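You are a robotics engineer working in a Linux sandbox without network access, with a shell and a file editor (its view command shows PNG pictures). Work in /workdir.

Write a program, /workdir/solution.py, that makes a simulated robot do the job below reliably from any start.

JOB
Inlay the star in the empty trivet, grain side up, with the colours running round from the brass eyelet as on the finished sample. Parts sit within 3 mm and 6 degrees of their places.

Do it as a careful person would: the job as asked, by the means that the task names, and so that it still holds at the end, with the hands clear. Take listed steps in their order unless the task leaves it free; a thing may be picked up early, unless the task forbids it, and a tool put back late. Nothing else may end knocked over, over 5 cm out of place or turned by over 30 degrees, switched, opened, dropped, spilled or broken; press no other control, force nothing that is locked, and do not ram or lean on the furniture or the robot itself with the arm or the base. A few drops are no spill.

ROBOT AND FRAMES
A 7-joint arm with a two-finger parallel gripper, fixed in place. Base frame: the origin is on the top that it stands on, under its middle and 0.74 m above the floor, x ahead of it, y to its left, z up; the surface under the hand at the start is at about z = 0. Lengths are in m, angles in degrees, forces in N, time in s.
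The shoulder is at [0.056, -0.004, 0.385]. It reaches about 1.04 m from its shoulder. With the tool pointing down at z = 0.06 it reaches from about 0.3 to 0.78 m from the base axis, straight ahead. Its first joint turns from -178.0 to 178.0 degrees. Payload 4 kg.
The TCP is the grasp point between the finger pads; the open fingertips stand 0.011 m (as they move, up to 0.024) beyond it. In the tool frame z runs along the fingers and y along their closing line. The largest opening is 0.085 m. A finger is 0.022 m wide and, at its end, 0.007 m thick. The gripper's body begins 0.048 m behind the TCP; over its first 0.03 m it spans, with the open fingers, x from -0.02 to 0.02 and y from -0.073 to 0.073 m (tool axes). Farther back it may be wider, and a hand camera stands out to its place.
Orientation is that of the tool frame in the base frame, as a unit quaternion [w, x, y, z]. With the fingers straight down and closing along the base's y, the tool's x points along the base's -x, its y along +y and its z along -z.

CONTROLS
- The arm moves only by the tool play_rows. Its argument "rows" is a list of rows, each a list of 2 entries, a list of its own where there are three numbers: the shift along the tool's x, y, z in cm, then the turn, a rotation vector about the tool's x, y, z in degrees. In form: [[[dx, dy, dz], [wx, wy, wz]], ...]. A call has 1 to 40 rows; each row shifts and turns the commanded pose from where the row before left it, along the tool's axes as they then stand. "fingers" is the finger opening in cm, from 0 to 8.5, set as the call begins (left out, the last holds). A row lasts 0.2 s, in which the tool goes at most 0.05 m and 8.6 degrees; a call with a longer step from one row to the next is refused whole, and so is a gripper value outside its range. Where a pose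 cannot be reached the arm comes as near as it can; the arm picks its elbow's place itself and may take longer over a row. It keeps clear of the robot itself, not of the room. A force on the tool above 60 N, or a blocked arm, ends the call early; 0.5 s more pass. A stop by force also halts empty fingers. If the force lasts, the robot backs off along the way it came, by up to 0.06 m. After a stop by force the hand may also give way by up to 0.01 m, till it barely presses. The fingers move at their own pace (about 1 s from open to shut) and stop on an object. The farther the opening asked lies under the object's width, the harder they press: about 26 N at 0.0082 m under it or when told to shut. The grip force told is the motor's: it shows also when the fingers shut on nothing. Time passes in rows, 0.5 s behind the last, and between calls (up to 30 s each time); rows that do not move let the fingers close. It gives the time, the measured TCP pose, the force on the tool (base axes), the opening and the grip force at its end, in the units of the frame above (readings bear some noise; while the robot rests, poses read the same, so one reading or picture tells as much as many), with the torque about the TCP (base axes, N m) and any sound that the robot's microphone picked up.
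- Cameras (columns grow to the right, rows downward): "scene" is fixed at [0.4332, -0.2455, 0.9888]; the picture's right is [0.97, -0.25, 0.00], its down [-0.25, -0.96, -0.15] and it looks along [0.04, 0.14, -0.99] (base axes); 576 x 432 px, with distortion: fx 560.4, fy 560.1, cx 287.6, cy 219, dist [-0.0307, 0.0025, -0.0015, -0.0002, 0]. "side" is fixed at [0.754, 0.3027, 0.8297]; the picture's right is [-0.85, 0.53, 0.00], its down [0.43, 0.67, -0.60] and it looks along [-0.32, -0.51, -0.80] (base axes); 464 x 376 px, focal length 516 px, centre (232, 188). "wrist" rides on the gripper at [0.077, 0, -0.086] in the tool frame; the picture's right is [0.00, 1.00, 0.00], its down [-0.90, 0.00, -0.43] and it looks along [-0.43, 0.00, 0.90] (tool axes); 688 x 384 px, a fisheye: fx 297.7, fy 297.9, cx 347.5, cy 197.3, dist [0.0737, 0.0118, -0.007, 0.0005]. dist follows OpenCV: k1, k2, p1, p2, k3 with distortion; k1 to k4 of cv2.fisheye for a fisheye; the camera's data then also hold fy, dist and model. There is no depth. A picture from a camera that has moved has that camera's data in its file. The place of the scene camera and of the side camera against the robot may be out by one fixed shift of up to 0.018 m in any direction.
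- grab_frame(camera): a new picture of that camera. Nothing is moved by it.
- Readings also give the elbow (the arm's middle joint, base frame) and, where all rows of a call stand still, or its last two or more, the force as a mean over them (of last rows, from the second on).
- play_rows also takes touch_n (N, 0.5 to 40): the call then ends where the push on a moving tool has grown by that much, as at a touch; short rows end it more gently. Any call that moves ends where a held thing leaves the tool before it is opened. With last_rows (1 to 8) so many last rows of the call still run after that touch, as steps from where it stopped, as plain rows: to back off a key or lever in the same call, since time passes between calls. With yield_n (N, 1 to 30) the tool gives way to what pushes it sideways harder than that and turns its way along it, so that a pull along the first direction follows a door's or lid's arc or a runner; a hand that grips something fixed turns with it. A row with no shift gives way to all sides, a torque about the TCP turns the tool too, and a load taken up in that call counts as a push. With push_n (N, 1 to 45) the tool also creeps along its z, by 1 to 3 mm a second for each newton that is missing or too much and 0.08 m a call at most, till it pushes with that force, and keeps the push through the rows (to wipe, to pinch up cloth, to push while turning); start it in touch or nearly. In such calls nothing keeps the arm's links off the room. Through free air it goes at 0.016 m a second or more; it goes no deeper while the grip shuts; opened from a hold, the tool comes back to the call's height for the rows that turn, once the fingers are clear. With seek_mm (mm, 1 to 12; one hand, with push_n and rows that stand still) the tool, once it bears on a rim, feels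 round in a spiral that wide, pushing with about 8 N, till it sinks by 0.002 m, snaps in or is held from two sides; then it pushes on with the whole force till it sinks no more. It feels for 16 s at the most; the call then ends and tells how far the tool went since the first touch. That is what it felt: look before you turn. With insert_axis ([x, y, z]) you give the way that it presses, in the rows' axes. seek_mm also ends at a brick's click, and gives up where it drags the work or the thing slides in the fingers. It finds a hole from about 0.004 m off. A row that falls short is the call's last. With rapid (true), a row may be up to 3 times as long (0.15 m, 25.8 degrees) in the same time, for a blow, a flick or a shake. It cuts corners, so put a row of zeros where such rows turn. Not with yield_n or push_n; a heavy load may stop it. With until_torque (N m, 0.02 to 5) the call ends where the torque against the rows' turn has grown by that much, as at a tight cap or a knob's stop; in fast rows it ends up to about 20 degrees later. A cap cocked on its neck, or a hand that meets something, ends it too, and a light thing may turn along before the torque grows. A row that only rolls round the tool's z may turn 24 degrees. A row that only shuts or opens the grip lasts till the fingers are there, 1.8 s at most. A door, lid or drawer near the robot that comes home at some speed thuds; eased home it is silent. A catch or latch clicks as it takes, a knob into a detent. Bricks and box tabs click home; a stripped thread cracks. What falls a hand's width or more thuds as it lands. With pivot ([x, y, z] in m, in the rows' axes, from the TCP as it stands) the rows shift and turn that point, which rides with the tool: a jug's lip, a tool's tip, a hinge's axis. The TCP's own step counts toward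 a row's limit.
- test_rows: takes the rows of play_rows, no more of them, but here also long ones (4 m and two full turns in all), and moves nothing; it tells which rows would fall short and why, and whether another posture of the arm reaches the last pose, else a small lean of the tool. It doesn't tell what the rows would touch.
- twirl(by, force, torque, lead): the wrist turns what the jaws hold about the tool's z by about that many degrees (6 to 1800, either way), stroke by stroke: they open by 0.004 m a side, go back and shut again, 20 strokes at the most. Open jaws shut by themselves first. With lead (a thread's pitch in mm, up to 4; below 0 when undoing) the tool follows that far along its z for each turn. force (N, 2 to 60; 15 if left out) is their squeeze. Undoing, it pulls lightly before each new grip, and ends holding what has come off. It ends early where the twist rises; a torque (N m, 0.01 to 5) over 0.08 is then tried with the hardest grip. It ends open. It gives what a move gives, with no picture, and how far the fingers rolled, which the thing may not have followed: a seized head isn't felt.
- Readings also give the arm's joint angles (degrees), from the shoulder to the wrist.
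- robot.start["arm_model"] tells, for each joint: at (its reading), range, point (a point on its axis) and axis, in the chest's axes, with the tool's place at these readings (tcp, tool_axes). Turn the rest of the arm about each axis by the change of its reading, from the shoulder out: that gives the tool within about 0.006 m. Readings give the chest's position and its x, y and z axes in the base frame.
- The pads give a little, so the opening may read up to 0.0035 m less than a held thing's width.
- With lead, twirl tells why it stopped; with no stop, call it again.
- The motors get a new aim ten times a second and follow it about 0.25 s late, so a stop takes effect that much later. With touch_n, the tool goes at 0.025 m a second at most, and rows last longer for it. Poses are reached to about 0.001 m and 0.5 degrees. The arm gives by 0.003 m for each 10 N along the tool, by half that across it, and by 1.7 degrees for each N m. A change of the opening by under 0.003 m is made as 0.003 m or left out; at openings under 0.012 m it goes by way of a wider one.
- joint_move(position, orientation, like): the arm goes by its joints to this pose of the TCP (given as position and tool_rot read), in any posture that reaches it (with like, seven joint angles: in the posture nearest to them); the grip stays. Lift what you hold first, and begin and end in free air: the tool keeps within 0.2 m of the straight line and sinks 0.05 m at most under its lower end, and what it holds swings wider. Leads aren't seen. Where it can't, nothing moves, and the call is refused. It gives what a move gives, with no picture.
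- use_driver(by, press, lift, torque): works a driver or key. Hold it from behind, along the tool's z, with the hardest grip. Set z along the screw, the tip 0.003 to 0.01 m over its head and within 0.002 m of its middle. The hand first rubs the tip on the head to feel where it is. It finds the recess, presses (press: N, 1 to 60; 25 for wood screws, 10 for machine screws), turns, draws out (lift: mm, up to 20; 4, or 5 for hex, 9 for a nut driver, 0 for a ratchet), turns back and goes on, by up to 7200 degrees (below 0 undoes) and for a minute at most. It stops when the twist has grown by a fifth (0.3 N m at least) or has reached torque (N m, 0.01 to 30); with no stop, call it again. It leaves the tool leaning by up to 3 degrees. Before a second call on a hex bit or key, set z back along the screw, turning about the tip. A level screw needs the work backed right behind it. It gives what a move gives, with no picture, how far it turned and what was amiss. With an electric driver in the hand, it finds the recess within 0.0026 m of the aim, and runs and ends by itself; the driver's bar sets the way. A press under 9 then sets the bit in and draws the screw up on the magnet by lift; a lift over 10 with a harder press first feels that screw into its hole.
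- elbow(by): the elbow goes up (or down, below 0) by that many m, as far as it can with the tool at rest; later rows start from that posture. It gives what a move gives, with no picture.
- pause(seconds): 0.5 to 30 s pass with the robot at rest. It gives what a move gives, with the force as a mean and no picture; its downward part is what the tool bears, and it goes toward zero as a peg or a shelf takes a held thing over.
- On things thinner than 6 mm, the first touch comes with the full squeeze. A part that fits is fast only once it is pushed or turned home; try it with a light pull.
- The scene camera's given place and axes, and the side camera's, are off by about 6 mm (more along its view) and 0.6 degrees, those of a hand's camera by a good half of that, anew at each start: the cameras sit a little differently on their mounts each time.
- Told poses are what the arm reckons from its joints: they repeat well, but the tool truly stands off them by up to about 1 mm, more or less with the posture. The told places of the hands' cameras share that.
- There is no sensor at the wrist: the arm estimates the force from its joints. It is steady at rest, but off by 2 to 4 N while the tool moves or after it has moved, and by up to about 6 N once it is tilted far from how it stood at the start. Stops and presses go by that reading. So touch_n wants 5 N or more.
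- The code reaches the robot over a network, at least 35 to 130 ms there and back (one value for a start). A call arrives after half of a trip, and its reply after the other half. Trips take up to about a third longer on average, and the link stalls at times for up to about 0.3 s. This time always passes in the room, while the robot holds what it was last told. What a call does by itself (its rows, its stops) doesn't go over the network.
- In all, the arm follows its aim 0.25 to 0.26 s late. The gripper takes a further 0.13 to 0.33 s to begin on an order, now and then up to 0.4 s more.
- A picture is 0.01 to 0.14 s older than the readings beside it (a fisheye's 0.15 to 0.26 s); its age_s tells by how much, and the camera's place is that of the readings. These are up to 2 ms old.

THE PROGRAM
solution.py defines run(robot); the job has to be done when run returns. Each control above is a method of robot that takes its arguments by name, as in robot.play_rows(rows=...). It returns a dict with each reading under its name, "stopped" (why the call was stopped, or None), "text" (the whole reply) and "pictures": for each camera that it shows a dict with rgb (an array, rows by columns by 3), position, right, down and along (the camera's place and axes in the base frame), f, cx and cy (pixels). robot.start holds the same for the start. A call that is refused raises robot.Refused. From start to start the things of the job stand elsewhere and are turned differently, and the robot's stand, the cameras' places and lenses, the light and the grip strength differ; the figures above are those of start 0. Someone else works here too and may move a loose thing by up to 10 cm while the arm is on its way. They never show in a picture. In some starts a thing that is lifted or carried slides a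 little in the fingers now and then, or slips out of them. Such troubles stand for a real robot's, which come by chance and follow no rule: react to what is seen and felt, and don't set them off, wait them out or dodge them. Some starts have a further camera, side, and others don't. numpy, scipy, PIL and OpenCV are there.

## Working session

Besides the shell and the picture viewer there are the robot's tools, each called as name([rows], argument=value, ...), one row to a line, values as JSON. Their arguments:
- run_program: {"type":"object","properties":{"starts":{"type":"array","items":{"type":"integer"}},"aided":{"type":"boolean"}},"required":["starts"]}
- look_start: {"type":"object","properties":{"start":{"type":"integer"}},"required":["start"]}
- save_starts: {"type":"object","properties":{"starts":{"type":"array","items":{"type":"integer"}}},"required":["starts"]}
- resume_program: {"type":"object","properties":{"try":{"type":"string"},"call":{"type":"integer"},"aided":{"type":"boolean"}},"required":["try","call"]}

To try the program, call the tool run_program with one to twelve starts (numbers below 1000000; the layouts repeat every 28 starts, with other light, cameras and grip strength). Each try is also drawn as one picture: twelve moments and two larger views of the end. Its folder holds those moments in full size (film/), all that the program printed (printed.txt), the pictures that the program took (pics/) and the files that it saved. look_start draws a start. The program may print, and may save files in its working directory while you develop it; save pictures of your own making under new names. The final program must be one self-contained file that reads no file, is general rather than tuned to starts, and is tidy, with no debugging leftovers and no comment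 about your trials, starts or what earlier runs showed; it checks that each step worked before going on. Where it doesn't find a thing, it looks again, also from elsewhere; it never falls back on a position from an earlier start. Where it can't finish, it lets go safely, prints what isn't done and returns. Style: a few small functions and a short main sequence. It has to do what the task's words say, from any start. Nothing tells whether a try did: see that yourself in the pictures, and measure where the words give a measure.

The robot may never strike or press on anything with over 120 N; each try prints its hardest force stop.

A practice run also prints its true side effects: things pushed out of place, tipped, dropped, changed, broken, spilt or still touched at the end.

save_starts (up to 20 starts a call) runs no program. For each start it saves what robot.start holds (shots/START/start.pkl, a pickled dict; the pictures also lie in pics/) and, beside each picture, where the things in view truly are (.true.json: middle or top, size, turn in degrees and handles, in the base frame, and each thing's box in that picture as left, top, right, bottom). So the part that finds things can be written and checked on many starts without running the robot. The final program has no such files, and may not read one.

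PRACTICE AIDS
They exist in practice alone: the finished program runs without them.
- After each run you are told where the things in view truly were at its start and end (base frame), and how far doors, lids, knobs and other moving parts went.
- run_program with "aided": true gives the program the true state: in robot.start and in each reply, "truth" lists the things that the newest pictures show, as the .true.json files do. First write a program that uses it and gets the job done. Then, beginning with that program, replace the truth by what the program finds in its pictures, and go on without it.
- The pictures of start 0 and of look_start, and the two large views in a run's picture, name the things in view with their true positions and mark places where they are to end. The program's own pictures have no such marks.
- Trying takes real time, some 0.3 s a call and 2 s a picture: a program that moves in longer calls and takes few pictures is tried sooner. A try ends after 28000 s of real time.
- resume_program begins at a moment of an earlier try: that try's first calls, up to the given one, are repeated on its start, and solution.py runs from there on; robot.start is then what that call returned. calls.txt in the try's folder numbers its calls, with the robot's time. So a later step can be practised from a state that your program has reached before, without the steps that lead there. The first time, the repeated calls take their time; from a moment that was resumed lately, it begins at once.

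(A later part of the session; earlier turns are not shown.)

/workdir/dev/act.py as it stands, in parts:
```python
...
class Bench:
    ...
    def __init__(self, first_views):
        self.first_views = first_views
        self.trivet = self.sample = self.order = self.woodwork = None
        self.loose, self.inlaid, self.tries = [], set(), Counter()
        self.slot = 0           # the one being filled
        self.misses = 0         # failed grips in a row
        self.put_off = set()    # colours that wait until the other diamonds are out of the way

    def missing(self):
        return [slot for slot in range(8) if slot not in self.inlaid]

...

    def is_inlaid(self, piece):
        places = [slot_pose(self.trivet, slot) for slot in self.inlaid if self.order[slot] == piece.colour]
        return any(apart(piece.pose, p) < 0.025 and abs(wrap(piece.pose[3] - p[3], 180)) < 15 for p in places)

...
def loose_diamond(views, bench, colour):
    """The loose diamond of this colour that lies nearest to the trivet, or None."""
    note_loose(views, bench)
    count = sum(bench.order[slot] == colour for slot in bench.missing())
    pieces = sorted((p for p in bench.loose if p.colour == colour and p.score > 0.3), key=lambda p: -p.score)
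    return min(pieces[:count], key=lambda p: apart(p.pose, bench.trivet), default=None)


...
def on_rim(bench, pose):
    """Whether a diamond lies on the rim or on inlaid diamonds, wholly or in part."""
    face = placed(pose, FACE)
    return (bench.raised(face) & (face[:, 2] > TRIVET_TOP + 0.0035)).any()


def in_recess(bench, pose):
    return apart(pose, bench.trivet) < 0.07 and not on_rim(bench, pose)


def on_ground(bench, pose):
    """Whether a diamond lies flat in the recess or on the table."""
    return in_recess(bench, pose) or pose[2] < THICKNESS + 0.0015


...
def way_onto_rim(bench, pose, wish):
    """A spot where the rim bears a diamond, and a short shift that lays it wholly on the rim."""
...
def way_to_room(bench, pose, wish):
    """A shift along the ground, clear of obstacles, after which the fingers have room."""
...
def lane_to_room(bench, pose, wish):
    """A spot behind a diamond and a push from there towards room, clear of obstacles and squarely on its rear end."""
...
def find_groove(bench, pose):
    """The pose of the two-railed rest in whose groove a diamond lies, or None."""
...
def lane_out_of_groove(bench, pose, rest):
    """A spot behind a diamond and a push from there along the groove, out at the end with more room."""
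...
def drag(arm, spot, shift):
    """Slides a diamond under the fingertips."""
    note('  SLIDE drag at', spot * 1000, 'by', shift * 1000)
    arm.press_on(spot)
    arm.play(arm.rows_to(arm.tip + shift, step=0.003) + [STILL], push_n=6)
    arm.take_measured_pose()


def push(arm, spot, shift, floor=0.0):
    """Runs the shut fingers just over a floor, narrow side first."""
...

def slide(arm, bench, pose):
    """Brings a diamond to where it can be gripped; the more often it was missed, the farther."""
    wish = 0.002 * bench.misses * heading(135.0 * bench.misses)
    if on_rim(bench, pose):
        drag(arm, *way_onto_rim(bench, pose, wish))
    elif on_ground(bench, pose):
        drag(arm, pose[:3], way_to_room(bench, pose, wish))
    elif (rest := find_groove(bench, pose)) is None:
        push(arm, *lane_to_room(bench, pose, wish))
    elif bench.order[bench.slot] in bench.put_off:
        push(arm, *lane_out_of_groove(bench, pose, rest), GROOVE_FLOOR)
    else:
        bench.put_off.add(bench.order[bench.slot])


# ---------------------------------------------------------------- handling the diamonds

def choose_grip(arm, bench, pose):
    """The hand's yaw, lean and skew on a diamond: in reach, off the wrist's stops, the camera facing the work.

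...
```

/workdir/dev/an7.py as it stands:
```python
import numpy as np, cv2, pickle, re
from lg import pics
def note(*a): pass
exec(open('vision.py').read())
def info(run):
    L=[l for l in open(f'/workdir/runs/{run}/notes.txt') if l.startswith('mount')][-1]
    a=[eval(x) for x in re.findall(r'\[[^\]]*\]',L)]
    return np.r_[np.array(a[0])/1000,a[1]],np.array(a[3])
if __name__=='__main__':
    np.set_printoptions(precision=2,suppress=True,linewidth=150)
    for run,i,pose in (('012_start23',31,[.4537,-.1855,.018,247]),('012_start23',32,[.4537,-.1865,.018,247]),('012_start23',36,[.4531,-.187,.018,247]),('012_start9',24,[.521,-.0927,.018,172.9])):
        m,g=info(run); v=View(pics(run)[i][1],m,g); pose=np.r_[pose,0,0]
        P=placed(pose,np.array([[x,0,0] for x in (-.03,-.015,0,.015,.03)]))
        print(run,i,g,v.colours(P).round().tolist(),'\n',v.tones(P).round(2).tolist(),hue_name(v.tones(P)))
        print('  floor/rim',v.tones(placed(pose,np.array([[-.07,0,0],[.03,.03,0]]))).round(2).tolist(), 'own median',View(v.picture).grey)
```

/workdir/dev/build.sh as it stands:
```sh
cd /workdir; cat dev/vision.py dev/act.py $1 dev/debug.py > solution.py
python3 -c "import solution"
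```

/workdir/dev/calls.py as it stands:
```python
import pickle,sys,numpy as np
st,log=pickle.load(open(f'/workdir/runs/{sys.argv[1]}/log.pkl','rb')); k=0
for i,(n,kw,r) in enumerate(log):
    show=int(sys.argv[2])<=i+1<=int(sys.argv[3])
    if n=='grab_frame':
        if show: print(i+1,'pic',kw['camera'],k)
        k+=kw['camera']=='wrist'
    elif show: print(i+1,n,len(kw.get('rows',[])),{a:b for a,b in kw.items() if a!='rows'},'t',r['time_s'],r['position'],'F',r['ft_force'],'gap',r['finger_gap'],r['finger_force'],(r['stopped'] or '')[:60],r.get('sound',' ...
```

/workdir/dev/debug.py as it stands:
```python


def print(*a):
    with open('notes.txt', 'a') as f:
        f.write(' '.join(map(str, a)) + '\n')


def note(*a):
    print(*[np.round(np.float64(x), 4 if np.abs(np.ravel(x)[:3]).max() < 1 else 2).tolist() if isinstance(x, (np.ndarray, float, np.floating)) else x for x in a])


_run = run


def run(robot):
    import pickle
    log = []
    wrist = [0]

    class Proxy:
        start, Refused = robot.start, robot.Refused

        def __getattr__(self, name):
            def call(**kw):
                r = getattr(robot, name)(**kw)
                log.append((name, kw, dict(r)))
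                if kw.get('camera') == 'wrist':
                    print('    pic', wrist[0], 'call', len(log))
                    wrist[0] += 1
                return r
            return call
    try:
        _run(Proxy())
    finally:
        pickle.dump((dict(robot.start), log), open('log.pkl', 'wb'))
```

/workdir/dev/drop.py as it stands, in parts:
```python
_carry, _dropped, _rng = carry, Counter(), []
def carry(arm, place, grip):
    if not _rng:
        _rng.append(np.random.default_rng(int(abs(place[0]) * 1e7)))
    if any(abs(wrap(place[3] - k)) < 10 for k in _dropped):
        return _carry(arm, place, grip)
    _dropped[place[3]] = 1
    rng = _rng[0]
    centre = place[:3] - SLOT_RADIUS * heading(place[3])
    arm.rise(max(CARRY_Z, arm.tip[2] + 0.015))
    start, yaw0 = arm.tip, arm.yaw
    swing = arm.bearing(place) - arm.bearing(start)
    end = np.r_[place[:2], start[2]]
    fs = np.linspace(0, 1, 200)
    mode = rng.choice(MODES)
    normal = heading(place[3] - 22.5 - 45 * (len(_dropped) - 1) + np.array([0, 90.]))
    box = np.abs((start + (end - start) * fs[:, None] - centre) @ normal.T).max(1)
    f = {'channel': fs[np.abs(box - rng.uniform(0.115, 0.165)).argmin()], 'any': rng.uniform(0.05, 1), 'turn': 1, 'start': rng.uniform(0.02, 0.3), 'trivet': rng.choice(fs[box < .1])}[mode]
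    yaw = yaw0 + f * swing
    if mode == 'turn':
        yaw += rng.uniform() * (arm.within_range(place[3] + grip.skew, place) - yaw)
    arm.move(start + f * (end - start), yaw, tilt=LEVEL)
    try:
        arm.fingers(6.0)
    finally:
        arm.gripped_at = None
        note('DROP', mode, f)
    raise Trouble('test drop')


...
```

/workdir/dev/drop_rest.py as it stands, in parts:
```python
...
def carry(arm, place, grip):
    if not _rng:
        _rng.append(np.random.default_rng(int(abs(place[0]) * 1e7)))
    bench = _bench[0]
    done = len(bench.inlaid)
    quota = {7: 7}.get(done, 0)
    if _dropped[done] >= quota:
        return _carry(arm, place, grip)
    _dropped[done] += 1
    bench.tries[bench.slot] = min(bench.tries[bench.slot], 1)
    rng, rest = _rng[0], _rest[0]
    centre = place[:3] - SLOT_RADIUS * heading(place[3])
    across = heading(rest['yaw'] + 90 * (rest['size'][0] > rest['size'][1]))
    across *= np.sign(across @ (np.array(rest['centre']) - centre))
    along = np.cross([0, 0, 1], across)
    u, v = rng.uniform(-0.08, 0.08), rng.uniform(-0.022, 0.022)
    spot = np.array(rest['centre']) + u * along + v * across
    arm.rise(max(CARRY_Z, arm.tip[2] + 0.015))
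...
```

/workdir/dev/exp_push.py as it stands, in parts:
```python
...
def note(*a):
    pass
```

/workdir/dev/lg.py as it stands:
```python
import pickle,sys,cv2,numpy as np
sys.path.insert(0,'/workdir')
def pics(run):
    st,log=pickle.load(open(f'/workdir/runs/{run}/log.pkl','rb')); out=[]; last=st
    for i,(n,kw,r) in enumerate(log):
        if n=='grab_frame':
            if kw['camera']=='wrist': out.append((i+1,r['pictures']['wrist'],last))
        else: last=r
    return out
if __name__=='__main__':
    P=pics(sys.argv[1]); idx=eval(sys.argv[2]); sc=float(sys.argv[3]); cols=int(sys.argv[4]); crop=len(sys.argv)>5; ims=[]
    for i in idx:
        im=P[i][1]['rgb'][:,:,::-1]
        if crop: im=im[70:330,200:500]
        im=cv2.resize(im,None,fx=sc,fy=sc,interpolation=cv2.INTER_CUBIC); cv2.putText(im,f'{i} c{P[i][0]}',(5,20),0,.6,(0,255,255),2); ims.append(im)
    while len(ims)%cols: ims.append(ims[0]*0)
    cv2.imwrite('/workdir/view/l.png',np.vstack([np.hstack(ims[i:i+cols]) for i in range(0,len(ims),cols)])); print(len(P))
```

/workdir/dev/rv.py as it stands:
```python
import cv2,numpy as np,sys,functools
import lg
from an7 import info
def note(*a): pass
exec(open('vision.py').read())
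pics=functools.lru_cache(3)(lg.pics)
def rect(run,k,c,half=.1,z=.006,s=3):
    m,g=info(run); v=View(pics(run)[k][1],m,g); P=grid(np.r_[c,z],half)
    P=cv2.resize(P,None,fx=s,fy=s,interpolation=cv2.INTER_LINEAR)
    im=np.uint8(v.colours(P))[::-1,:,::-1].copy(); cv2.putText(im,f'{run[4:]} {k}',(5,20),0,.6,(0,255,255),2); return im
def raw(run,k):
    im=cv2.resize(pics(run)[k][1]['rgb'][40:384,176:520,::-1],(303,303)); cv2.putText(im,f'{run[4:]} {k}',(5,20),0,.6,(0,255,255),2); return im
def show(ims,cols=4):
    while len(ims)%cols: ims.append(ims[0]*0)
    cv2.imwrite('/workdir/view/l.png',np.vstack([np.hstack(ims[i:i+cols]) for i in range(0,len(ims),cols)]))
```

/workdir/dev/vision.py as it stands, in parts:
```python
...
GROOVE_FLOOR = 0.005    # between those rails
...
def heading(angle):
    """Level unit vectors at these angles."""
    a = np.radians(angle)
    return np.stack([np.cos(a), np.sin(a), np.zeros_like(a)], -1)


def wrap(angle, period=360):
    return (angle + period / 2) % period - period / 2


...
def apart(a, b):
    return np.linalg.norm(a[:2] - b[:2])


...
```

View /workdir/view/l.png

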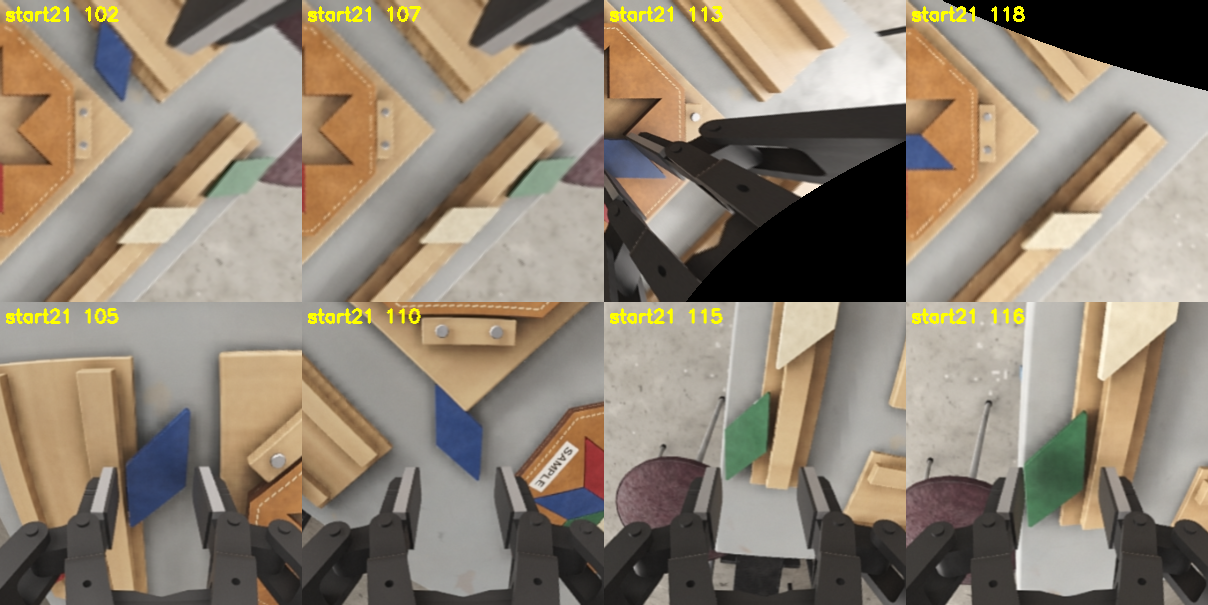

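```bash
cd /workdir && python3 - <<'EOF'
p='dev/act.py'
s=open(p).read()
def rep(a,b):
    global s
    assert s.count(a)==1,(s.count(a),a)
    s=s.replace(a,b)
a=s.index('def slide('); b=s.index('# ---------------------------------------------------------------- handling')
s=s[:a]+'''def slide(arm, bench, pose):
    """Brings a diamond to where it can be gripped; the more often it was missed, the farther.

    One that lies by the rests is put off at first, since sliding it could knock others off their rails."""
    colour, wish = bench.order[bench.slot], 0.002 * bench.misses * heading(135.0 * bench.misses)
    if on_rim(bench, pose):
        drag(arm, *way_onto_rim(bench, pose, wish))
    elif not in_recess(bench, pose) and colour not in bench.put_off:
        bench.put_off[colour] = pose
        note('  PUTOFF', colour)
    elif on_ground(bench, pose):
        drag(arm, pose[:3], way_to_room(bench, pose, wish))
    elif (rest := find_groove(bench, pose)) is None:
        push(arm, *lane_to_room(bench, pose, wish))
    else:
        push(arm, *lane_out_of_groove(bench, pose, rest), GROOVE_FLOOR)


'''+s[b:]
rep('''        self.put_off = set()    # colours that wait until the other diamonds are out of the way
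''','''        self.put_off = {}       # by colour, the poses of diamonds that wait until the others are out of the way
''')
rep('''    """The loose diamond of this colour that lies nearest to the trivet, or None."""
''','''    """The loose diamond of this colour that lies nearest to the trivet, a put-off one last; or None."""
''')
rep('''    return min(pieces[:count], key=lambda p: apart(p.pose, bench.trivet), default=None)
''','''    return min(pieces[:count], key=lambda p: (bench.is_put_off(p), apart(p.pose, bench.trivet)), default=None)
''')
rep('''    def is_inlaid(self, piece):
''','''    def is_put_off(self, piece):
        return piece.colour in self.put_off and apart(piece.pose, self.put_off[piece.colour]) < 0.03

    def is_inlaid(self, piece):
''')
open(p,'w').write(s)
p='dev/drop.py'
s=open(p).read()
rep('''    if any(abs(wrap(place[3] - k)) < 10 for k in _dropped):
        return _carry(arm, place, grip)
    _dropped[place[3]] = 1
''','''    bench = _bench[0]
    done = len(bench.inlaid)
    pending = any(bench.order[s] in bench.put_off for s in bench.missing())
    if _dropped[done] >= (3 if done == 7 else 0 if pending else 1):
        return _carry(arm, place, grip)
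    _dropped[done] += 1
''')
rep("place[3] - 22.5 - 45 * (len(_dropped) - 1)","bench.trivet[3]")
s+='''
_bench, _inlay = [], inlay


def inlay(arm, bench):
    _bench[:] = [bench]
    _inlay(arm, bench)
'''
open(p,'w').write(s)
p='dev/summ.py'
s=open(p).read()
print(s)
EOF
sh dev/build.sh dev/drop.py
```

```text
import sys,glob,re,numpy as np
lo=int(sys.argv[1]); hi=int(sys.argv[2]) if len(sys.argv)>2 else 999
for d in sorted(glob.glob('/workdir/runs/*_start*')):
    n=int(d.split('/')[-1].split('_')[0])
    if not lo<=n<=hi: continue
    L=open(d+'/notes.txt').read().splitlines()
    g=lambda k:[l for l in L if l.strip().startswith(k)]
    print('==',d.split('/')[-1],[l[:40] for l in L[-2:]], 'lean',[l.split('lean ')[1].split()[0] for l in g('pick') if 'lean 0' not in l],'down',[round(float(l.split()[1]),1) for l in g('down')],'looks',len(g('error')))
    out=[];pic=0
    r=lambda s:re.sub(r'-?\d+\.\d+',lambda m:str(round(float(m.group()))),s).replace(', ',',')
    for l in L:
        s=l.strip()
        if s.startswith('pic '): pic=s.split()[1]
        elif s.startswith('SLOT'): out.append(['  '+s.split()[1]+'.'+s.split()[3]])
        elif not out:
            if s.startswith('Trouble'): print('  ',s[:80])
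        elif s.startswith('DROP'): out[-1].append('drop-'+s.split()[1])
        elif s.startswith('Trouble') and 'test drop' not in s and 'where it lay' not in s: out[-1].append(f'p{pic} !'+s[9:60].replace('stopped in row ','r').replace('the held thing left the tool','SLIP').split(';')[0])
        elif s.startswith('top'): top=s
        elif s.startswith('MISSED'):
            m=re.match(r'top (\S+) tilt (\[.*?\]) held up (\S+)',top); out[-1].append(f'p{pic} miss z{float(m[1])*1000:.0f} t{r(m[2])} up{r(m[3])}')
        elif s.startswith('SLIDE'):
            m=re.match(r'SLIDE (\S+) at (.*) by (\[.*?\])',s); out[-1].append(f'p{pic} {m[1].upper()} {r(m[2])}{r(m[3])}')
        elif s.startswith('lane'): out[-1].append('L'+r(s[5:]).replace(' ',','))
        elif s.startswith('PROUD'): out[-1].append(f'p{pic} '+r(s))
    cur=None; lines=[]
    for o in out:
        body=[x for x in o[1:] if not x.startswith('drop')]
        sl=o[0].strip().split('.')[0]
        if sl!=cur: lines.append([sl]); cur=sl
        lines[-1]+=body
    for l in lines:
        if len(l)>1: print('  ',' | '.join(l)[:int(sys.argv[3]) if len(sys.argv)>3 else 420])
```

run_program(starts=[21,7,12,19,23,0])

```text
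start 21: the program ran to its end; ended at 960 s after 449 calls; force stops 0; side effects: none; picture: runs/026_start21/film.png
truly, at the start (base frame, m): leather diamond middle [0.55, -0.34, 0.016], turned 24.0 degrees; leather diamond middle [0.538, -0.019, 0.016], turned 106.0 degrees; leather diamond middle [0.681, -0.203, 0.016], turned 24.0 degrees; leather diamond middle [0.652, -0.056, 0.016], turned 106.0 degrees; leather diamond middle [0.589, 0.023, 0.016], turned 106.0 degrees; leather diamond middle [0.615, -0.272, 0.016], turned 24.0 degrees; leather diamond middle [0.6, -0.097, 0.016], turned 106.0 degrees; leather diamond middle [0.484, -0.409, 0.016], turned 24.0 degrees; short inlay rest middle [0.595, -0.037, 0.007], turned 39.0 degrees; leather trivet middle [0.435, -0.18, 0.013], turned 45.0 degrees; long inlay rest middle [0.582, -0.306, 0.007], turned 46.0 degrees
truly, at the end (base frame, m): leather diamond middle [0.453, -0.222, 0.015], turned -68.0 degrees; leather diamond middle [0.418, -0.222, 0.015], turned -112.0 degrees; leather diamond middle [0.478, -0.163, 0.015], turned 22.0 degrees; leather diamond middle [0.394, -0.163, 0.015], turned 157.0 degrees; leather diamond middle [0.419, -0.138, 0.015], turned 113.0 degrees; leather diamond middle [0.454, -0.138, 0.015], turned 67.0 degrees; leather diamond middle [0.393, -0.198, 0.015], turned -158.0 degrees; leather diamond middle [0.477, -0.198, 0.015], turned 158.0 degrees; leather trivet middle [0.436, -0.181, 0.013], turned 45.0 degrees; long inlay rest middle [0.585, -0.307, 0.007], turned 46.0 degrees; short inlay rest middle [0.595, -0.037, 0.007], turned 39.0 degrees; finished sample middle [0.292, 0.075, 0.005], turned 58.0 degrees; cap nut middle [0.124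, -0.305, 0.01], turned -45.0 degrees

start 7: the program ran to its end; ended at 979 s after 450 calls; force stops 0; side effects: none; picture: runs/026_start7/film.png
truly, at the start (base frame, m): leather diamond middle [0.661, -0.215, 0.016], turned 24.0 degrees; leather diamond middle [0.592, 0.041, 0.016], turned 113.0 degrees; leather diamond middle [0.791, -0.076, 0.016], turned 24.0 degrees; leather diamond middle [0.709, 0.017, 0.016], turned 113.0 degrees; leather diamond middle [0.638, 0.087, 0.016], turned 113.0 degrees; leather diamond middle [0.726, -0.146, 0.016], turned 24.0 degrees; leather diamond middle [0.663, -0.03, 0.016], turned 113.0 degrees; leather diamond middle [0.596, -0.284, 0.016], turned 24.0 degrees; leather trivet middle [0.506, -0.109, 0.013], turned 45.0 degrees; short inlay rest middle [0.651, 0.029, 0.007], turned 45.0 degrees; long inlay rest middle [0.694, -0.18, 0.007], turned 47.0 degrees; finished sample middle [0.33, 0.133, 0.005], turned 63.0 degrees; cap nut middle [0.195, -0.234, 0.01], turned -45.0 degrees
truly, at the end (base frame, m): leather diamond middle [0.524, -0.151, 0.015], turned -68.0 degrees; leather diamond middle [0.49, -0.151, 0.015], turned -112.0 degrees; leather diamond middle [0.548, -0.092, 0.015], turned -157.0 degrees; leather diamond middle [0.465, -0.092, 0.015], turned 158.0 degrees; leather diamond middle [0.49, -0.068, 0.015], turned 113.0 degrees; leather diamond middle [0.524, -0.067, 0.015], turned 67.0 degrees; leather diamond middle [0.465, -0.127, 0.015], turned -157.0 degrees; leather diamond middle [0.549, -0.127, 0.015], turned -23.0 degrees; leather trivet middle [0.507, -0.11, 0.013], turned 45.0 degrees; long inlay rest middle [0.696, -0.182, 0.007], turned 48.0 degrees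; short inlay rest middle [0.652, 0.029, 0.007], turned 45.0 degrees; finished sample middle [0.33, 0.133, 0.005], turned 63.0 degrees; cap nut middle [0.195, -0.234, 0.01], turned -45.0 degrees

start 12: the program ran to its end; ended at 974 s after 467 calls; force stops 0; side effects: none; picture: runs/026_start12/film.png
truly, at the start (base frame, m): leather diamond middle [0.505, -0.359, 0.016], turned 16.0 degrees; leather diamond middle [0.537, -0.011, 0.016], turned 110.0 degrees; leather diamond middle [0.653, -0.241, 0.016], turned 16.0 degrees; leather diamond middle [0.653, -0.04, 0.016], turned 110.0 degrees; leather diamond middle [0.586, 0.034, 0.016], turned 110.0 degrees; leather diamond middle [0.579, -0.3, 0.016], turned 16.0 degrees; leather diamond middle [0.604, -0.084, 0.016], turned 110.0 degrees; leather diamond middle [0.43, -0.419, 0.016], turned 16.0 degrees; short inlay rest middle [0.595, -0.025, 0.007], turned 42.0 degrees; leather trivet middle [0.435, -0.18, 0.013], turned 45.0 degrees; long inlay rest middle [0.542, -0.33, 0.007], turned 39.0 degrees; finished sample middle [0.287, 0.092, 0.005], turned 55.0 degrees
truly, at the end (base frame, m): leather diamond middle [0.452, -0.221, 0.015], turned -67.0 degrees; leather diamond middle [0.453, -0.137, 0.015], turned 68.0 degrees; leather diamond middle [0.478, -0.162, 0.015], turned 22.0 degrees; leather diamond middle [0.394, -0.162, 0.015], turned 158.0 degrees; leather diamond middle [0.418, -0.137, 0.015], turned 113.0 degrees; leather diamond middle [0.418, -0.221, 0.015], turned -112.0 degrees; leather diamond middle [0.394, -0.197, 0.015], turned 23.0 degrees; leather diamond middle [0.478, -0.197, 0.015], turned 157.0 degrees; leather trivet middle [0.436, -0.179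, 0.013], turned 45.0 degrees; long inlay rest middle [0.543, -0.33, 0.007], turned 39.0 degrees; short inlay rest middle [0.596, -0.025, 0.007], turned 42.0 degrees; finished sample middle [0.287, 0.092, 0.005], turned 55.0 degrees; cap nut middle [0.124, -0.305, 0.01], turned -45.0 degrees

start 19: the program ran to its end; ended at 1362 s after 599 calls; force stops 0; side effects: none; picture: runs/026_start19/film.png
truly, at the start (base frame, m): leather diamond middle [0.582, -0.321, 0.016], turned 23.0 degrees; leather diamond middle [0.563, 0.021, 0.016], turned 109.0 degrees; leather diamond middle [0.716, -0.186, 0.016], turned 23.0 degrees; leather diamond middle [0.678, -0.011, 0.016], turned 109.0 degrees; leather diamond middle [0.613, 0.065, 0.016], turned 109.0 degrees; leather diamond middle [0.649, -0.254, 0.016], turned 23.0 degrees; leather diamond middle [0.629, -0.054, 0.016], turned 109.0 degrees; leather diamond middle [0.515, -0.388, 0.016], turned 23.0 degrees; short inlay rest middle [0.621, 0.005, 0.007], turned 41.0 degrees; leather trivet middle [0.47, -0.145, 0.013], turned 45.0 degrees; finished sample middle [0.328, 0.12, 0.005], turned 81.0 degrees; long inlay rest middle [0.616, -0.287, 0.007], turned 45.0 degrees
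truly, at the end (base frame, m): leather diamond middle [0.488, -0.187, 0.015], turned 113.0 degrees; leather diamond middle [0.453, -0.186, 0.015], turned -112.0 degrees; leather diamond middle [0.513, -0.127, 0.015], turned 23.0 degrees; leather diamond middle [0.513, -0.162, 0.015], turned -22.0 degrees; leather diamond middle [0.453, -0.102, 0.015], turned 113.0 degrees; leather diamond middle [0.488, -0.102, 0.015], turned 68.0 degrees; leather diamond middle [0.43, -0.161, 0.015], turned 23.0 degrees; leather diamond middle [0.428, -0.127, 0.015], turned -22.0 degrees; leather trivet middle [0.471, -0.144, 0.013], turned 45.0 degrees; long inlay rest middle [0.617, -0.288, 0.007], turned 45.0 degrees; short inlay rest middle [0.625, 0.003, 0.007], turned 41.0 degrees; finished sample middle [0.328, 0.12, 0.005], turned 81.0 degrees; cap nut middle [0.159, -0.269, 0.01], turned -45.0 degrees

start 23: the program ran to its end; ended at 1321 s after 585 calls; force stops 0; side effects: none; picture: runs/026_start23/film.png
truly, at the start (base frame, m): leather diamond middle [0.519, -0.355, 0.016], turned 27.0 degrees; leather diamond middle [0.572, 0.006, 0.016], turned 117.0 degrees; leather diamond middle [0.643, -0.211, 0.016], turned 27.0 degrees; leather diamond middle [0.691, -0.009, 0.016], turned 117.0 degrees; leather diamond middle [0.615, 0.056, 0.016], turned 117.0 degrees; leather diamond middle [0.581, -0.283, 0.016], turned 27.0 degrees; leather diamond middle [0.648, -0.059, 0.016], turned 117.0 degrees; leather diamond middle [0.457, -0.427, 0.016], turned 27.0 degrees; leaflet middle [0.148, -0.515, 0.133], turned -135.0 degrees; cap nut middle [0.159, -0.269, 0.01], turned -45.0 degrees; leather washer middle [0.114, -0.315, 0.004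], turned -135.0 degrees; leather washer middle [0.069, -0.36, 0.004], turned -135.0 degrees; long inlay rest middle [0.55, -0.319, 0.007], turned 49.0 degrees; leather washer middle [0.114, -0.224, 0.004], turned -135.0 degrees; leather washer middle [0.069, -0.269, 0.004], turned -135.0 degrees; leather washer middle [0.023, -0.405, 0.004], turned -135.0 degrees
truly, at the end (base frame, m): leather diamond middle [0.488, -0.186, 0.015], turned 112.0 degrees; leather diamond middle [0.488, -0.103, 0.015], turned 67.0 degrees; leather diamond middle [0.429, -0.161, 0.015], turned -157.0 degrees; leather diamond middle [0.512, -0.162, 0.015], turned 158.0 degrees; leather diamond middle [0.453, -0.102, 0.015], turned 113.0 degrees; leather diamond middle [0.453, -0.185, 0.015], turned 68.0 degrees; leather diamond middle [0.513, -0.127, 0.015], turned 22.0 degrees; leather diamond middle [0.43, -0.127, 0.015], turned -22.0 degrees; leather trivet middle [0.471, -0.144, 0.013], turned 45.0 degrees; long inlay rest middle [0.551, -0.319, 0.007], turned 49.0 degrees; short inlay rest middle [0.638, 0.001, 0.007], turned 52.0 degrees; finished sample middle [0.352, 0.126, 0.005], turned 18.0 degrees; cap nut middle [0.159, -0.269, 0.01], turned -45.0 degrees

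start 0: the program ran to its end; ended at 1031 s after 483 calls; force stops 0; side effects: none; picture: runs/026_start0/film.png
truly, at the start (base frame, m): leather diamond middle [0.605, -0.291, 0.016], turned 22.0 degrees; leather diamond middle [0.517, -0.023, 0.016], turned 113.0 degrees; leather diamond middle [0.74, -0.157, 0.016], turned 22.0 degrees; leather diamond middle [0.635, -0.046, 0.016], turned 113.0 degrees; leather diamond middle [0.563, 0.024, 0.016], turned 113.0 degrees; leather diamond middle [0.673, -0.224, 0.016], turned 22.0 degrees; leather diamond middle [0.588, -0.093, 0.016], turned 113.0 degrees; leather diamond middle [0.538, -0.357, 0.016], turned 22.0 degrees; leather trivet middle [0.435, -0.18, 0.013], turned 45.0 degrees; cap nut middle [0.124, -0.305, 0.01], turned -45.0 degrees; leather washer middle [0.079, -0.259, 0.004], turned -135.0 degrees; leather washer middle [0.079, -0.35, 0.004], turned -135.0 degrees; long inlay rest middle [0.639, -0.257, 0.007], turned 45.0 degrees; leaflet middle [0.112, -0.551, 0.133], turned -135.0 degrees; leather washer middle [0.033, -0.305, 0.004], turned -135.0 degrees; finished sample middle [0.274, 0.022, 0.005], turned 44.0 degrees
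truly, at the end (base frame, m): leather diamond middle [0.453, -0.221, 0.015], turned -68.0 degrees; leather diamond middle [0.418, -0.221, 0.015], turned -113.0 degrees; leather diamond middle [0.477, -0.162, 0.015], turned 22.0 degrees; leather diamond middle [0.394, -0.162, 0.015], turned 158.0 degrees; leather diamond middle [0.419, -0.137, 0.015], turned 112.0 degrees; leather diamond middle [0.454, -0.137, 0.015], turned 67.0 degrees; leather diamond middle [0.393, -0.197, 0.015], turned -158.0 degrees; leather diamond middle [0.478, -0.196, 0.015], turned -23.0 degrees; leather trivet middle [0.436, -0.179, 0.013], turned 45.0 degrees; long inlay rest middle [0.643, -0.259, 0.007], turned 45.0 degrees; short inlay rest middle [0.576, -0.034, 0.007], turned 45.0 degrees; finished sample middle [0.274, 0.022, 0.005], turned 44.0 degrees; cap nut middle [0.124, -0.305, 0.01], turned -45.0 degrees
```

```bash
cd /workdir/dev && python3 summ.py 26 26 300
```

```text
== 026_start0 ['The star is inlaid.', 'time 1030.6'] lean [] down [0.4, 0.8, 0.4, 0.4, 0.4, 0.2, 0.8, -0.1] looks 21
   0 | p55 !r10: SLIP
   4 | L0,21,54,207,2 | p66 PUSH [472,-377,13][134,184,0] | L0,0,46,45,0 | p76 PUSH [567,-234,13][46,47,0] | p86 DRAG [613,-168,6][22,-11,0]
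== 026_start12 ['The star is inlaid.', 'time 974.4'] lean [] down [-0.1, 0.7, 0.7, -0.4, 0.8, 0.1, 0.4, 0.4] looks 19
   4 | p63 DRAG [421,-364,7][-17,4,0] | L0,21,218,57,5 | p74 PUSH [472,-336,11][-61,-48,0] | p89 DRAG [391,-344,6][-7,-13,0]
== 026_start19 ['The star is inlaid.', 'time 1362.3'] lean [] down [0.1, 0.4, 0.0, 0.5, 0.3, 0.4, 0.3] looks 16
   3 | p34 !r4: SLIP
   7 | p48 !r10: SLIP
   4 | p65 PUSH [621,22,18][85,-94,0] | p70 DRAG [729,-88,6][-43,-42,0] | L1,-24,32,45,4 | p85 PUSH [615,-190,12][56,35,0] | L1,-12,36,45,0 | p91 PUSH [646,-165,9][53,39,0] | L0,-6,222,45,0 | p97 PUSH [756,-57,10][-49,-44,0] | L0,-9,228,72,0 | p103 PUSH [725,-76,10][-62,-69,0] | p108 miss z6 t[0,-1] up
== 026_start21 ['The star is inlaid.', 'time 959.5'] lean [] down [-0.1, 0.4, 0.3, -0.1, 0.2, 0.3, 0.2, 0.3] looks 16
   1 | p20 !r9: SLIP | p25 DRAG [471,-142,26][23,13,0]
   4 | p67 DRAG [466,-357,6][-34,-18,0]
== 026_start23 ['The star is inlaid.', 'time 1320.7'] lean [] down [-0.1, 0.4, 0.1, 0.6, 0.3, 0.0, 0.1, 0.4] looks 23
   0 | p17 miss z18 t[21,9] up5 | p21 !nothing was felt under the fingertips
   5 | L0,15,138,213,0 | p64 PUSH [672,-130,14][-174,157,0]
   4 | p82 PUSH [607,14,18][109,-92,0] | p87 PUSH [688,-32,18][43,-36,0] | p97 !r2: SLIP | p108 DRAG [651,-119,6][21,-17,0] | L0,6,312,87,0 | p118 PUSH [609,-91,11][72,-80,0]
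== 026_start7 ['The star is inlaid.', 'time 979.4'] lean ['6'] down [-0.1, 0.5, 0.5, 0.5, 1.0, 0.4, 0.6, 0.5] looks 18
   4 | p59 DRAG [573,-252,6][-50,-60,0] | L0,15,232,57,0 | p74 PUSH [586,-218,12][-48,-61,0] | L0,9,230,45,0 | p85 PUSH [564,-236,12][-42,-51,0]
```

```bash
cd /workdir && cat > dev/moved.py <<'EOF'


_inlay, _pick, _set_up, _seen, _rng = inlay, pick, set_up, set(), np.random.default_rng(5)


def _off():
    return np.r_[_rng.uniform(0.04, 0.1) * heading(_rng.uniform(0, 360)), _rng.uniform(-25, 25), 0, 0]


def set_up(arm, bench):
    arm.robot.start['pictures'].pop('side', None)
    if 'first' not in _seen:
        _seen.add('first')
        bench.first_views = []
    _set_up(arm, bench)


def pick(arm, bench, piece):
    done = len(bench.inlaid)
    if done in (1, 4) and ('piece', done) not in _seen:
        _seen.add(('piece', done))
        piece = piece._replace(pose=piece.pose + _off())
        bench.sample = bench.sample + _off()
        note('FAKE piece+sample')
    grip = _pick(arm, bench, piece)
    if done in (0, 2, 6) and ('trivet', done) not in _seen:
        _seen.add(('trivet', done))
        off = _off()
        bench.trivet = bench.trivet + off
        note('FAKE trivet', off)
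    return grip
EOF
sh dev/build.sh dev/moved.py
```

```text
(no output)
```

run_program(starts=[18,2])

```text
start 18: the program ran to its end; ended at 1201 s after 586 calls; force stops 0; side effects: none; picture: runs/027_start18/film.png
truly, at the start (base frame, m): leather diamond middle [0.518, -0.343, 0.016], turned 20.0 degrees; leather diamond middle [0.57, 0.014, 0.016], turned 116.0 degrees; leather diamond middle [0.659, -0.215, 0.016], turned 20.0 degrees; leather diamond middle [0.688, -0.003, 0.016], turned 116.0 degrees; leather diamond middle [0.613, 0.064, 0.016], turned 116.0 degrees; leather diamond middle [0.589, -0.279, 0.016], turned 20.0 degrees; leather diamond middle [0.644, -0.052, 0.016], turned 116.0 degrees; leather diamond middle [0.448, -0.406, 0.016], turned 20.0 degrees; long inlay rest middle [0.553, -0.311, 0.007], turned 42.0 degrees; leather trivet middle [0.47, -0.145, 0.013], turned 45.0 degrees; leaflet middle [0.148, -0.515, 0.133], turned -135.0 degrees; cap nut middle [0.159, -0.269, 0.01], turned -45.0 degrees; leather washer middle [0.114, -0.315, 0.004], turned -135.0 degrees
truly, at the end (base frame, m): leather diamond middle [0.489, -0.188, 0.015], turned 112.0 degrees; leather diamond middle [0.489, -0.103, 0.015], turned 68.0 degrees; leather diamond middle [0.512, -0.128, 0.015], turned 22.0 degrees; leather diamond middle [0.429, -0.128, 0.015], turned 157.0 degrees; leather diamond middle [0.454, -0.103, 0.015], turned 113.0 degrees; leather diamond middle [0.454, -0.187, 0.015], turned 67.0 degrees; leather diamond middle [0.429, -0.163, 0.015], turned 22.0 degrees; leather diamond middle [0.512, -0.163, 0.015], turned 157.0 degrees; leather trivet middle [0.471, -0.145, 0.013], turned 45.0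 degrees; short inlay rest middle [0.63, 0.006, 0.007], turned 48.0 degrees; long inlay rest middle [0.554, -0.311, 0.007], turned 42.0 degrees; finished sample middle [0.291, 0.059, 0.005], turned 43.0 degrees; cap nut middle [0.159, -0.269, 0.01], turned -45.0 degrees

start 2: the program ran to its end; ended at 754 s after 380 calls; force stops 0; side effects: none; picture: runs/027_start2/film.png
truly, at the start (base frame, m): leather diamond middle [0.609, 0.203, 0.016], turned 66.0 degrees; leather diamond middle [0.383, 0.41, 0.016], turned 149.0 degrees; leather diamond middle [0.615, 0.393, 0.016], turned 66.0 degrees; leather diamond middle [0.491, 0.461, 0.016], turned 149.0 degrees; leather diamond middle [0.392, 0.475, 0.016], turned 149.0 degrees; leather diamond middle [0.612, 0.298, 0.016], turned 66.0 degrees; leather diamond middle [0.482, 0.396, 0.016], turned 149.0 degrees; leather diamond middle [0.606, 0.108, 0.016], turned 66.0 degrees; leather trivet middle [0.435, 0.23, 0.013], turned 90.0 degrees; long inlay rest middle [0.611, 0.25, 0.007], turned 88.0 degrees; cap nut middle [0.303, -0.078, 0.01], turned 0.0 degrees; leaflet middle [0.469, -0.26, 0.133], turned -90.0 degrees; leather washer middle [0.303, -0.142, 0.004], turned -90.0 degrees; leather washer middle [0.239, -0.078, 0.004], turned -90.0 degrees; leather washer middle [0.303, -0.206, 0.004], turned -90.0 degrees
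truly, at the end (base frame, m): leather diamond middle [0.478, 0.214, 0.015], turned 157.0 degrees; leather diamond middle [0.453, 0.188, 0.015], turned -67.0 degrees; leather diamond middle [0.453, 0.273, 0.015], turned 68.0 degrees; leather diamond middle [0.477, 0.248, 0.015], turned 22.0 degrees; leather diamond middle [0.394, 0.248, 0.015], turned 158.0 degrees; leather diamond middle [0.418, 0.273, 0.015], turned 113.0 degrees; leather diamond middle [0.419, 0.19, 0.015], turned 67.0 degrees; leather diamond middle [0.393, 0.213, 0.015], turned 23.0 degrees; leather trivet middle [0.436, 0.231, 0.013], turned 90.0 degrees; short inlay rest middle [0.437, 0.436, 0.007], turned 82.0 degrees; long inlay rest middle [0.613, 0.252, 0.007], turned 88.0 degrees; finished sample middle [0.147, 0.347, 0.005], turned 98.0 degrees; cap nut middle [0.303, -0.078, 0.01], turned 0.0 degrees
```

```bash
cd /workdir && for r in runs/027_*; do echo == $r; grep -E "FAKE|Trouble|^SLOT|done|inlaid" $r/notes.txt | cut -c1-75 | tr '\n' '|'; echo; done
```

```text
== runs/027_start18
SLOT 0 try 0 t 90.6|FAKE trivet [0.0314, -0.0825, 0.0, 0.7663, 0.0, 0.0]|Trouble: the trivet is not where it was seen|SLOT 0 try 1 t 169.9|SLOT 1 try 0 t 227.2|FAKE piece+sample|SLOT 2 try 0 t 280.9|FAKE trivet [-0.0575, -0.0817, 0.0, -13.2745, 0.0, 0.0]|Trouble: the trivet is not where it was seen|SLOT 2 try 1 t 349.7|SLOT 3 try 0 t 404.1|SLOT 4 try 0 t 454.5|FAKE piece+sample|SLOT 5 try 0 t 505.0|Trouble: stopped in row 5: the held thing left the tool; the commanded pose|SLOT 5 try 1 t 554.9|Trouble: the green diamond could not be gripped where it lay|SLOT 5 try 2 t 612.2|SLOT 5 try 3 t 730.0|Trouble: the green diamond could not be gripped where it lay|SLOT 5 try 4 t 788.5|SLOT 5 try 5 t 911.3|Trouble: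 the green diamond could not be gripped where it lay|SLOT 5 try 6 t 969.2|SLOT 6 try 0 t 1027.8|FAKE trivet [0.0748, 0.03, 0.0, 2.7798, 0.0, 0.0]|Trouble: the trivet is not where it was seen|SLOT 6 try 1 t 1096.6|SLOT 7 try 0 t 1151.2|The star is inlaid.|
== runs/027_start2
SLOT 0 try 0 t 104.0|FAKE trivet [0.0314, -0.0825, 0.0, 0.7663, 0.0, 0.0]|Trouble: the trivet is not where it was seen|SLOT 0 try 1 t 181.3|SLOT 1 try 0 t 235.8|FAKE piece+sample|SLOT 2 try 0 t 287.3|FAKE trivet [-0.0575, -0.0817, 0.0, -13.2745, 0.0, 0.0]|Trouble: the trivet is not where it was seen|SLOT 2 try 1 t 364.3|SLOT 3 try 0 t 421.7|SLOT 4 try 0 t 467.8|FAKE piece+sample|SLOT 5 try 0 t 530.6|SLOT 6 try 0 t 582.0|FAKE trivet [0.0748, 0.03, 0.0, 2.7798, 0.0, 0.0]|Trouble: the trivet is not where it was seen|SLOT 6 try 1 t 648.5|SLOT 7 try 0 t 705.7|The star is inlaid.|
```

```bash
cd /workdir && sed -n '/SLOT 5 try 1/,/SLOT 5 try 4/p' runs/027_start18/notes.txt | grep -vE "^    fit|^    star|^   (red|green|blue|cream) |LAID (red|blue|cream)" | cut -c1-140 | head -70
```

```text
SLOT 5 try 1 t 554.9
pick green [0.586, -0.1715, 0.018] yaw 46.5 lean 0 skew 22.5
    pic 65 call 278
   fit green [586.46, -171.16, 22.25, 25.85, 3.16, 5.32] [9.0, 9.0, 9.0, 9.0]
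    pic 66 call 285
   fit green [586.16, -172.1, 23.48, 26.08, 4.15, 6.36] [9.0, 9.0, 9.0, 9.0]
  SLIDE drag at [563.13, -180.75, 26.38] by [-25.61, -4.51, 0.0]
Trouble: the green diamond could not be gripped where it lay
   err [-3.05, 0.44, -4.12] j [9.0, -11.6, -104.2]
    pic 67 call 294
   star [469.78, -145.43, 18.0, 135.31] [28.0, 24.0, 17.0, 21.0]
   err [1.32, -0.07, 0.68] j [7.9, -4.0, -86.2]
    pic 68 call 296
    pic 69 call 298
SLOT 5 try 2 t 612.2
pick green [0.5638, -0.1754, 0.018] yaw 46.5 lean 0 skew 22.5
   err [-1.96, 0.52, -0.72] j [11.5, -14.6, -103.7]
    pic 70 call 302
   fit green [563.83, -176.15, 23.41, 26.08, 2.61, 0.78] [9.0, 9.0, 9.0, 9.0]
    pic 71 call 309
   fit green [563.88, -176.33, 23.8, 26.39, 3.53, 1.12] [9.0, 9.0, 9.0, 9.0]
  top 0.0238 tilt [3.53, 1.12] held up -0.0621 gap 0.032 32.2 j [9.8, -13.9, -101.2]
    pic 72 call 314
   fit green [510.4, -127.75, 38.71, 45.83, 0.0, 1.99] [9.0, 9.0, 6.0, 8.0]
  inhand [0.1207, -0.0304, 0.0008] [0.52, 0.0, 1.99]
   star [470.13, -145.45, 18.33, 135.17] [12.0, 9.0, 26.0, 8.0]
  error [-0.01, -0.89, -11.38] -0.6607 -1.99
    pic 73 call 316
   fit green [510.39, -128.2, 27.51, 45.15, 0.0, 1.34] [9.0, 7.0, 7.0, 8.0]
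  inhand [-0.127, 0.0784, -0.0008] [0.5, 0.0, 1.34]
   star [470.25, -145.26, 18.02, 135.28] [10.0, 13.0, 22.0, 8.0]
  error [0.0792, -0.1725, -0.4941] 0.1247 -1.34
  down 1.29 [1.0, 2.1, 4.8]
  PROUD 3.44
    pic 74 call 327
   star [469.66, -145.52, 17.72, 135.31] [22.0, 21.0, 17.0, 21.0]
   fit green [506.54, -131.51, 17.72, 386.65, 0.0, 0.0] [6.0, 9.0, 8.0, 1.0]
  LAID green [-4.99, -1.38, 3.84]
  PROUD 6.25
    pic 75 call 335
   star [469.88, -145.49, 17.82, 135.3] [21.0, 24.0, 16.0, 21.0]
   fit green [505.47, -132.32, 17.82, 385.95, 0.0, 0.0] [6.0, 9.0, 8.0, 2.0]
  LAID green [-6.5, -1.65, 3.15]
  PROUD 6.22
    pic 76 call 343
   star [470.18, -145.28, 17.82, 135.31] [23.0, 21.0, 16.0, 21.0]
   fit green [507.43, -131.59, 17.82, 384.93, 0.0, 0.0] [2.0, 9.0, 6.0, 9.0]
  LAID green [-4.78, -1.81, 2.12]
  PROUD 6.22
   err [-0.6, 1.04, -0.42] j [17.6, -21.4, -99.6]
    pic 77 call 351
   star [470.03, -145.31, 17.57, 135.28] [21.0, 24.0, 17.0, 21.0]
   fit green [506.55, -130.67, 17.57, 387.39, 0.0, 0.0] [4.0, 9.0, 8.0, 3.0]
  LAID green [-5.08, -0.64, 4.61]
    pic 78 call 353
    pic 79 call 355
SLOT 5 try 3 t 730.0
pick green [0.506, -0.1313, 0.018] yaw 46.5 lean 0 skew 22.5
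    pic 80 call 359
   fit green [505.39, -132.37, 26.3, 28.63, -3.23, 7.65] [8.0, 7.0, 8.0, 9.0]
   err [-0.8541, 0.735, -0.9] j [13.8, -24.2, -91.2]
    pic 81 call 366
   fit green [505.37, -132.19, 24.17, 28.97, -2.6, 6.86] [9.0, 6.0, 8.0, 8.0]
  SLIDE drag at [489.67, -148.03, 27.03] by [-0.0, -22.0, 0.0]
Trouble: the green diamond could not be gripped where it lay
   err [-0.63, -1.64, -4.42] j [18.2, -21.9, -92.4]
    pic 82 call 375
   star [470.07, -145.44, 18.11, 135.28] [23.0, 23.0, 15.0, 21.0]
   err [1.13, 0.94, 0.08] j [21.8, -10.9, -79.6]
    pic 83 call 377
```

```bash
cd /workdir/dev && python3 - <<'EOF'
from rv import *
r='027_start18'
show([raw(r,k) for k in (71,72,73,74,75,77,81,82)],4)
EOF
python3 calls.py 027_start18 316 328
```

```text
316 pic wrist 73
317 play_rows 7 {} t 654.1 [0.5108, -0.1285, 0.0416] F [1.0, 2.1, 4.8] gap 0.032 31.8  
318 play_rows 2 {'fingers': 4.0} t 656.0 [0.5107, -0.1285, 0.0418] F [1.2, 1.7, 0.6] gap 0.0408 0.1  
319 play_rows 1 {} t 656.8 [0.5105, -0.1284, 0.049] F [2.4, 1.6, -3.0] gap 0.0408 0.0  
320 play_rows 5 {'fingers': 0} t 658.4 [0.5116, -0.1282, 0.0489] F [2.4, 0.3, -3.2] gap 0.0 21.5  
321 play_rows 18 {'touch_n': 6} t 660.2 [0.5122, -0.1286, 0.0468] F [0.3, 1.3, 0.6] gap 0.0 21.3 stopped in row 6: the force on the tool changed by as much a 
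322 pause 0 {'seconds': 0.5} t 661.3 [0.5122, -0.1286, 0.0468] F [0.3, 1.3, 0.5] gap 0.0 21.1  
323 play_rows 6 {} t 663.1 [0.5113, -0.1282, 0.0441] F [0.6, 3.1, -0.2] gap 0.0 22.1  
324 play_rows 20 {} t 667.8 [0.5095, -0.1261, 0.0457] F [3.6, 4.6, 2.5] gap 0.0 21.8  
325 play_rows 1 {} t 668.6 [0.5083, -0.1291, 0.054] F [1.3, 2.6, -2.7] gap 0.0 21.5  
326 play_rows 11 {'fingers': 8.5} t 671.5 [0.4871, -0.1281, 0.1212] F [2.2, 1.1, -2.6] gap 0.0853 0.1  
327 pic wrist 74
328 play_rows 9 {'fingers': 0} t 674.1 [0.5057, -0.1312, 0.05] F [1.7, 1.1, -0.6] gap 0.0 23.5  
```

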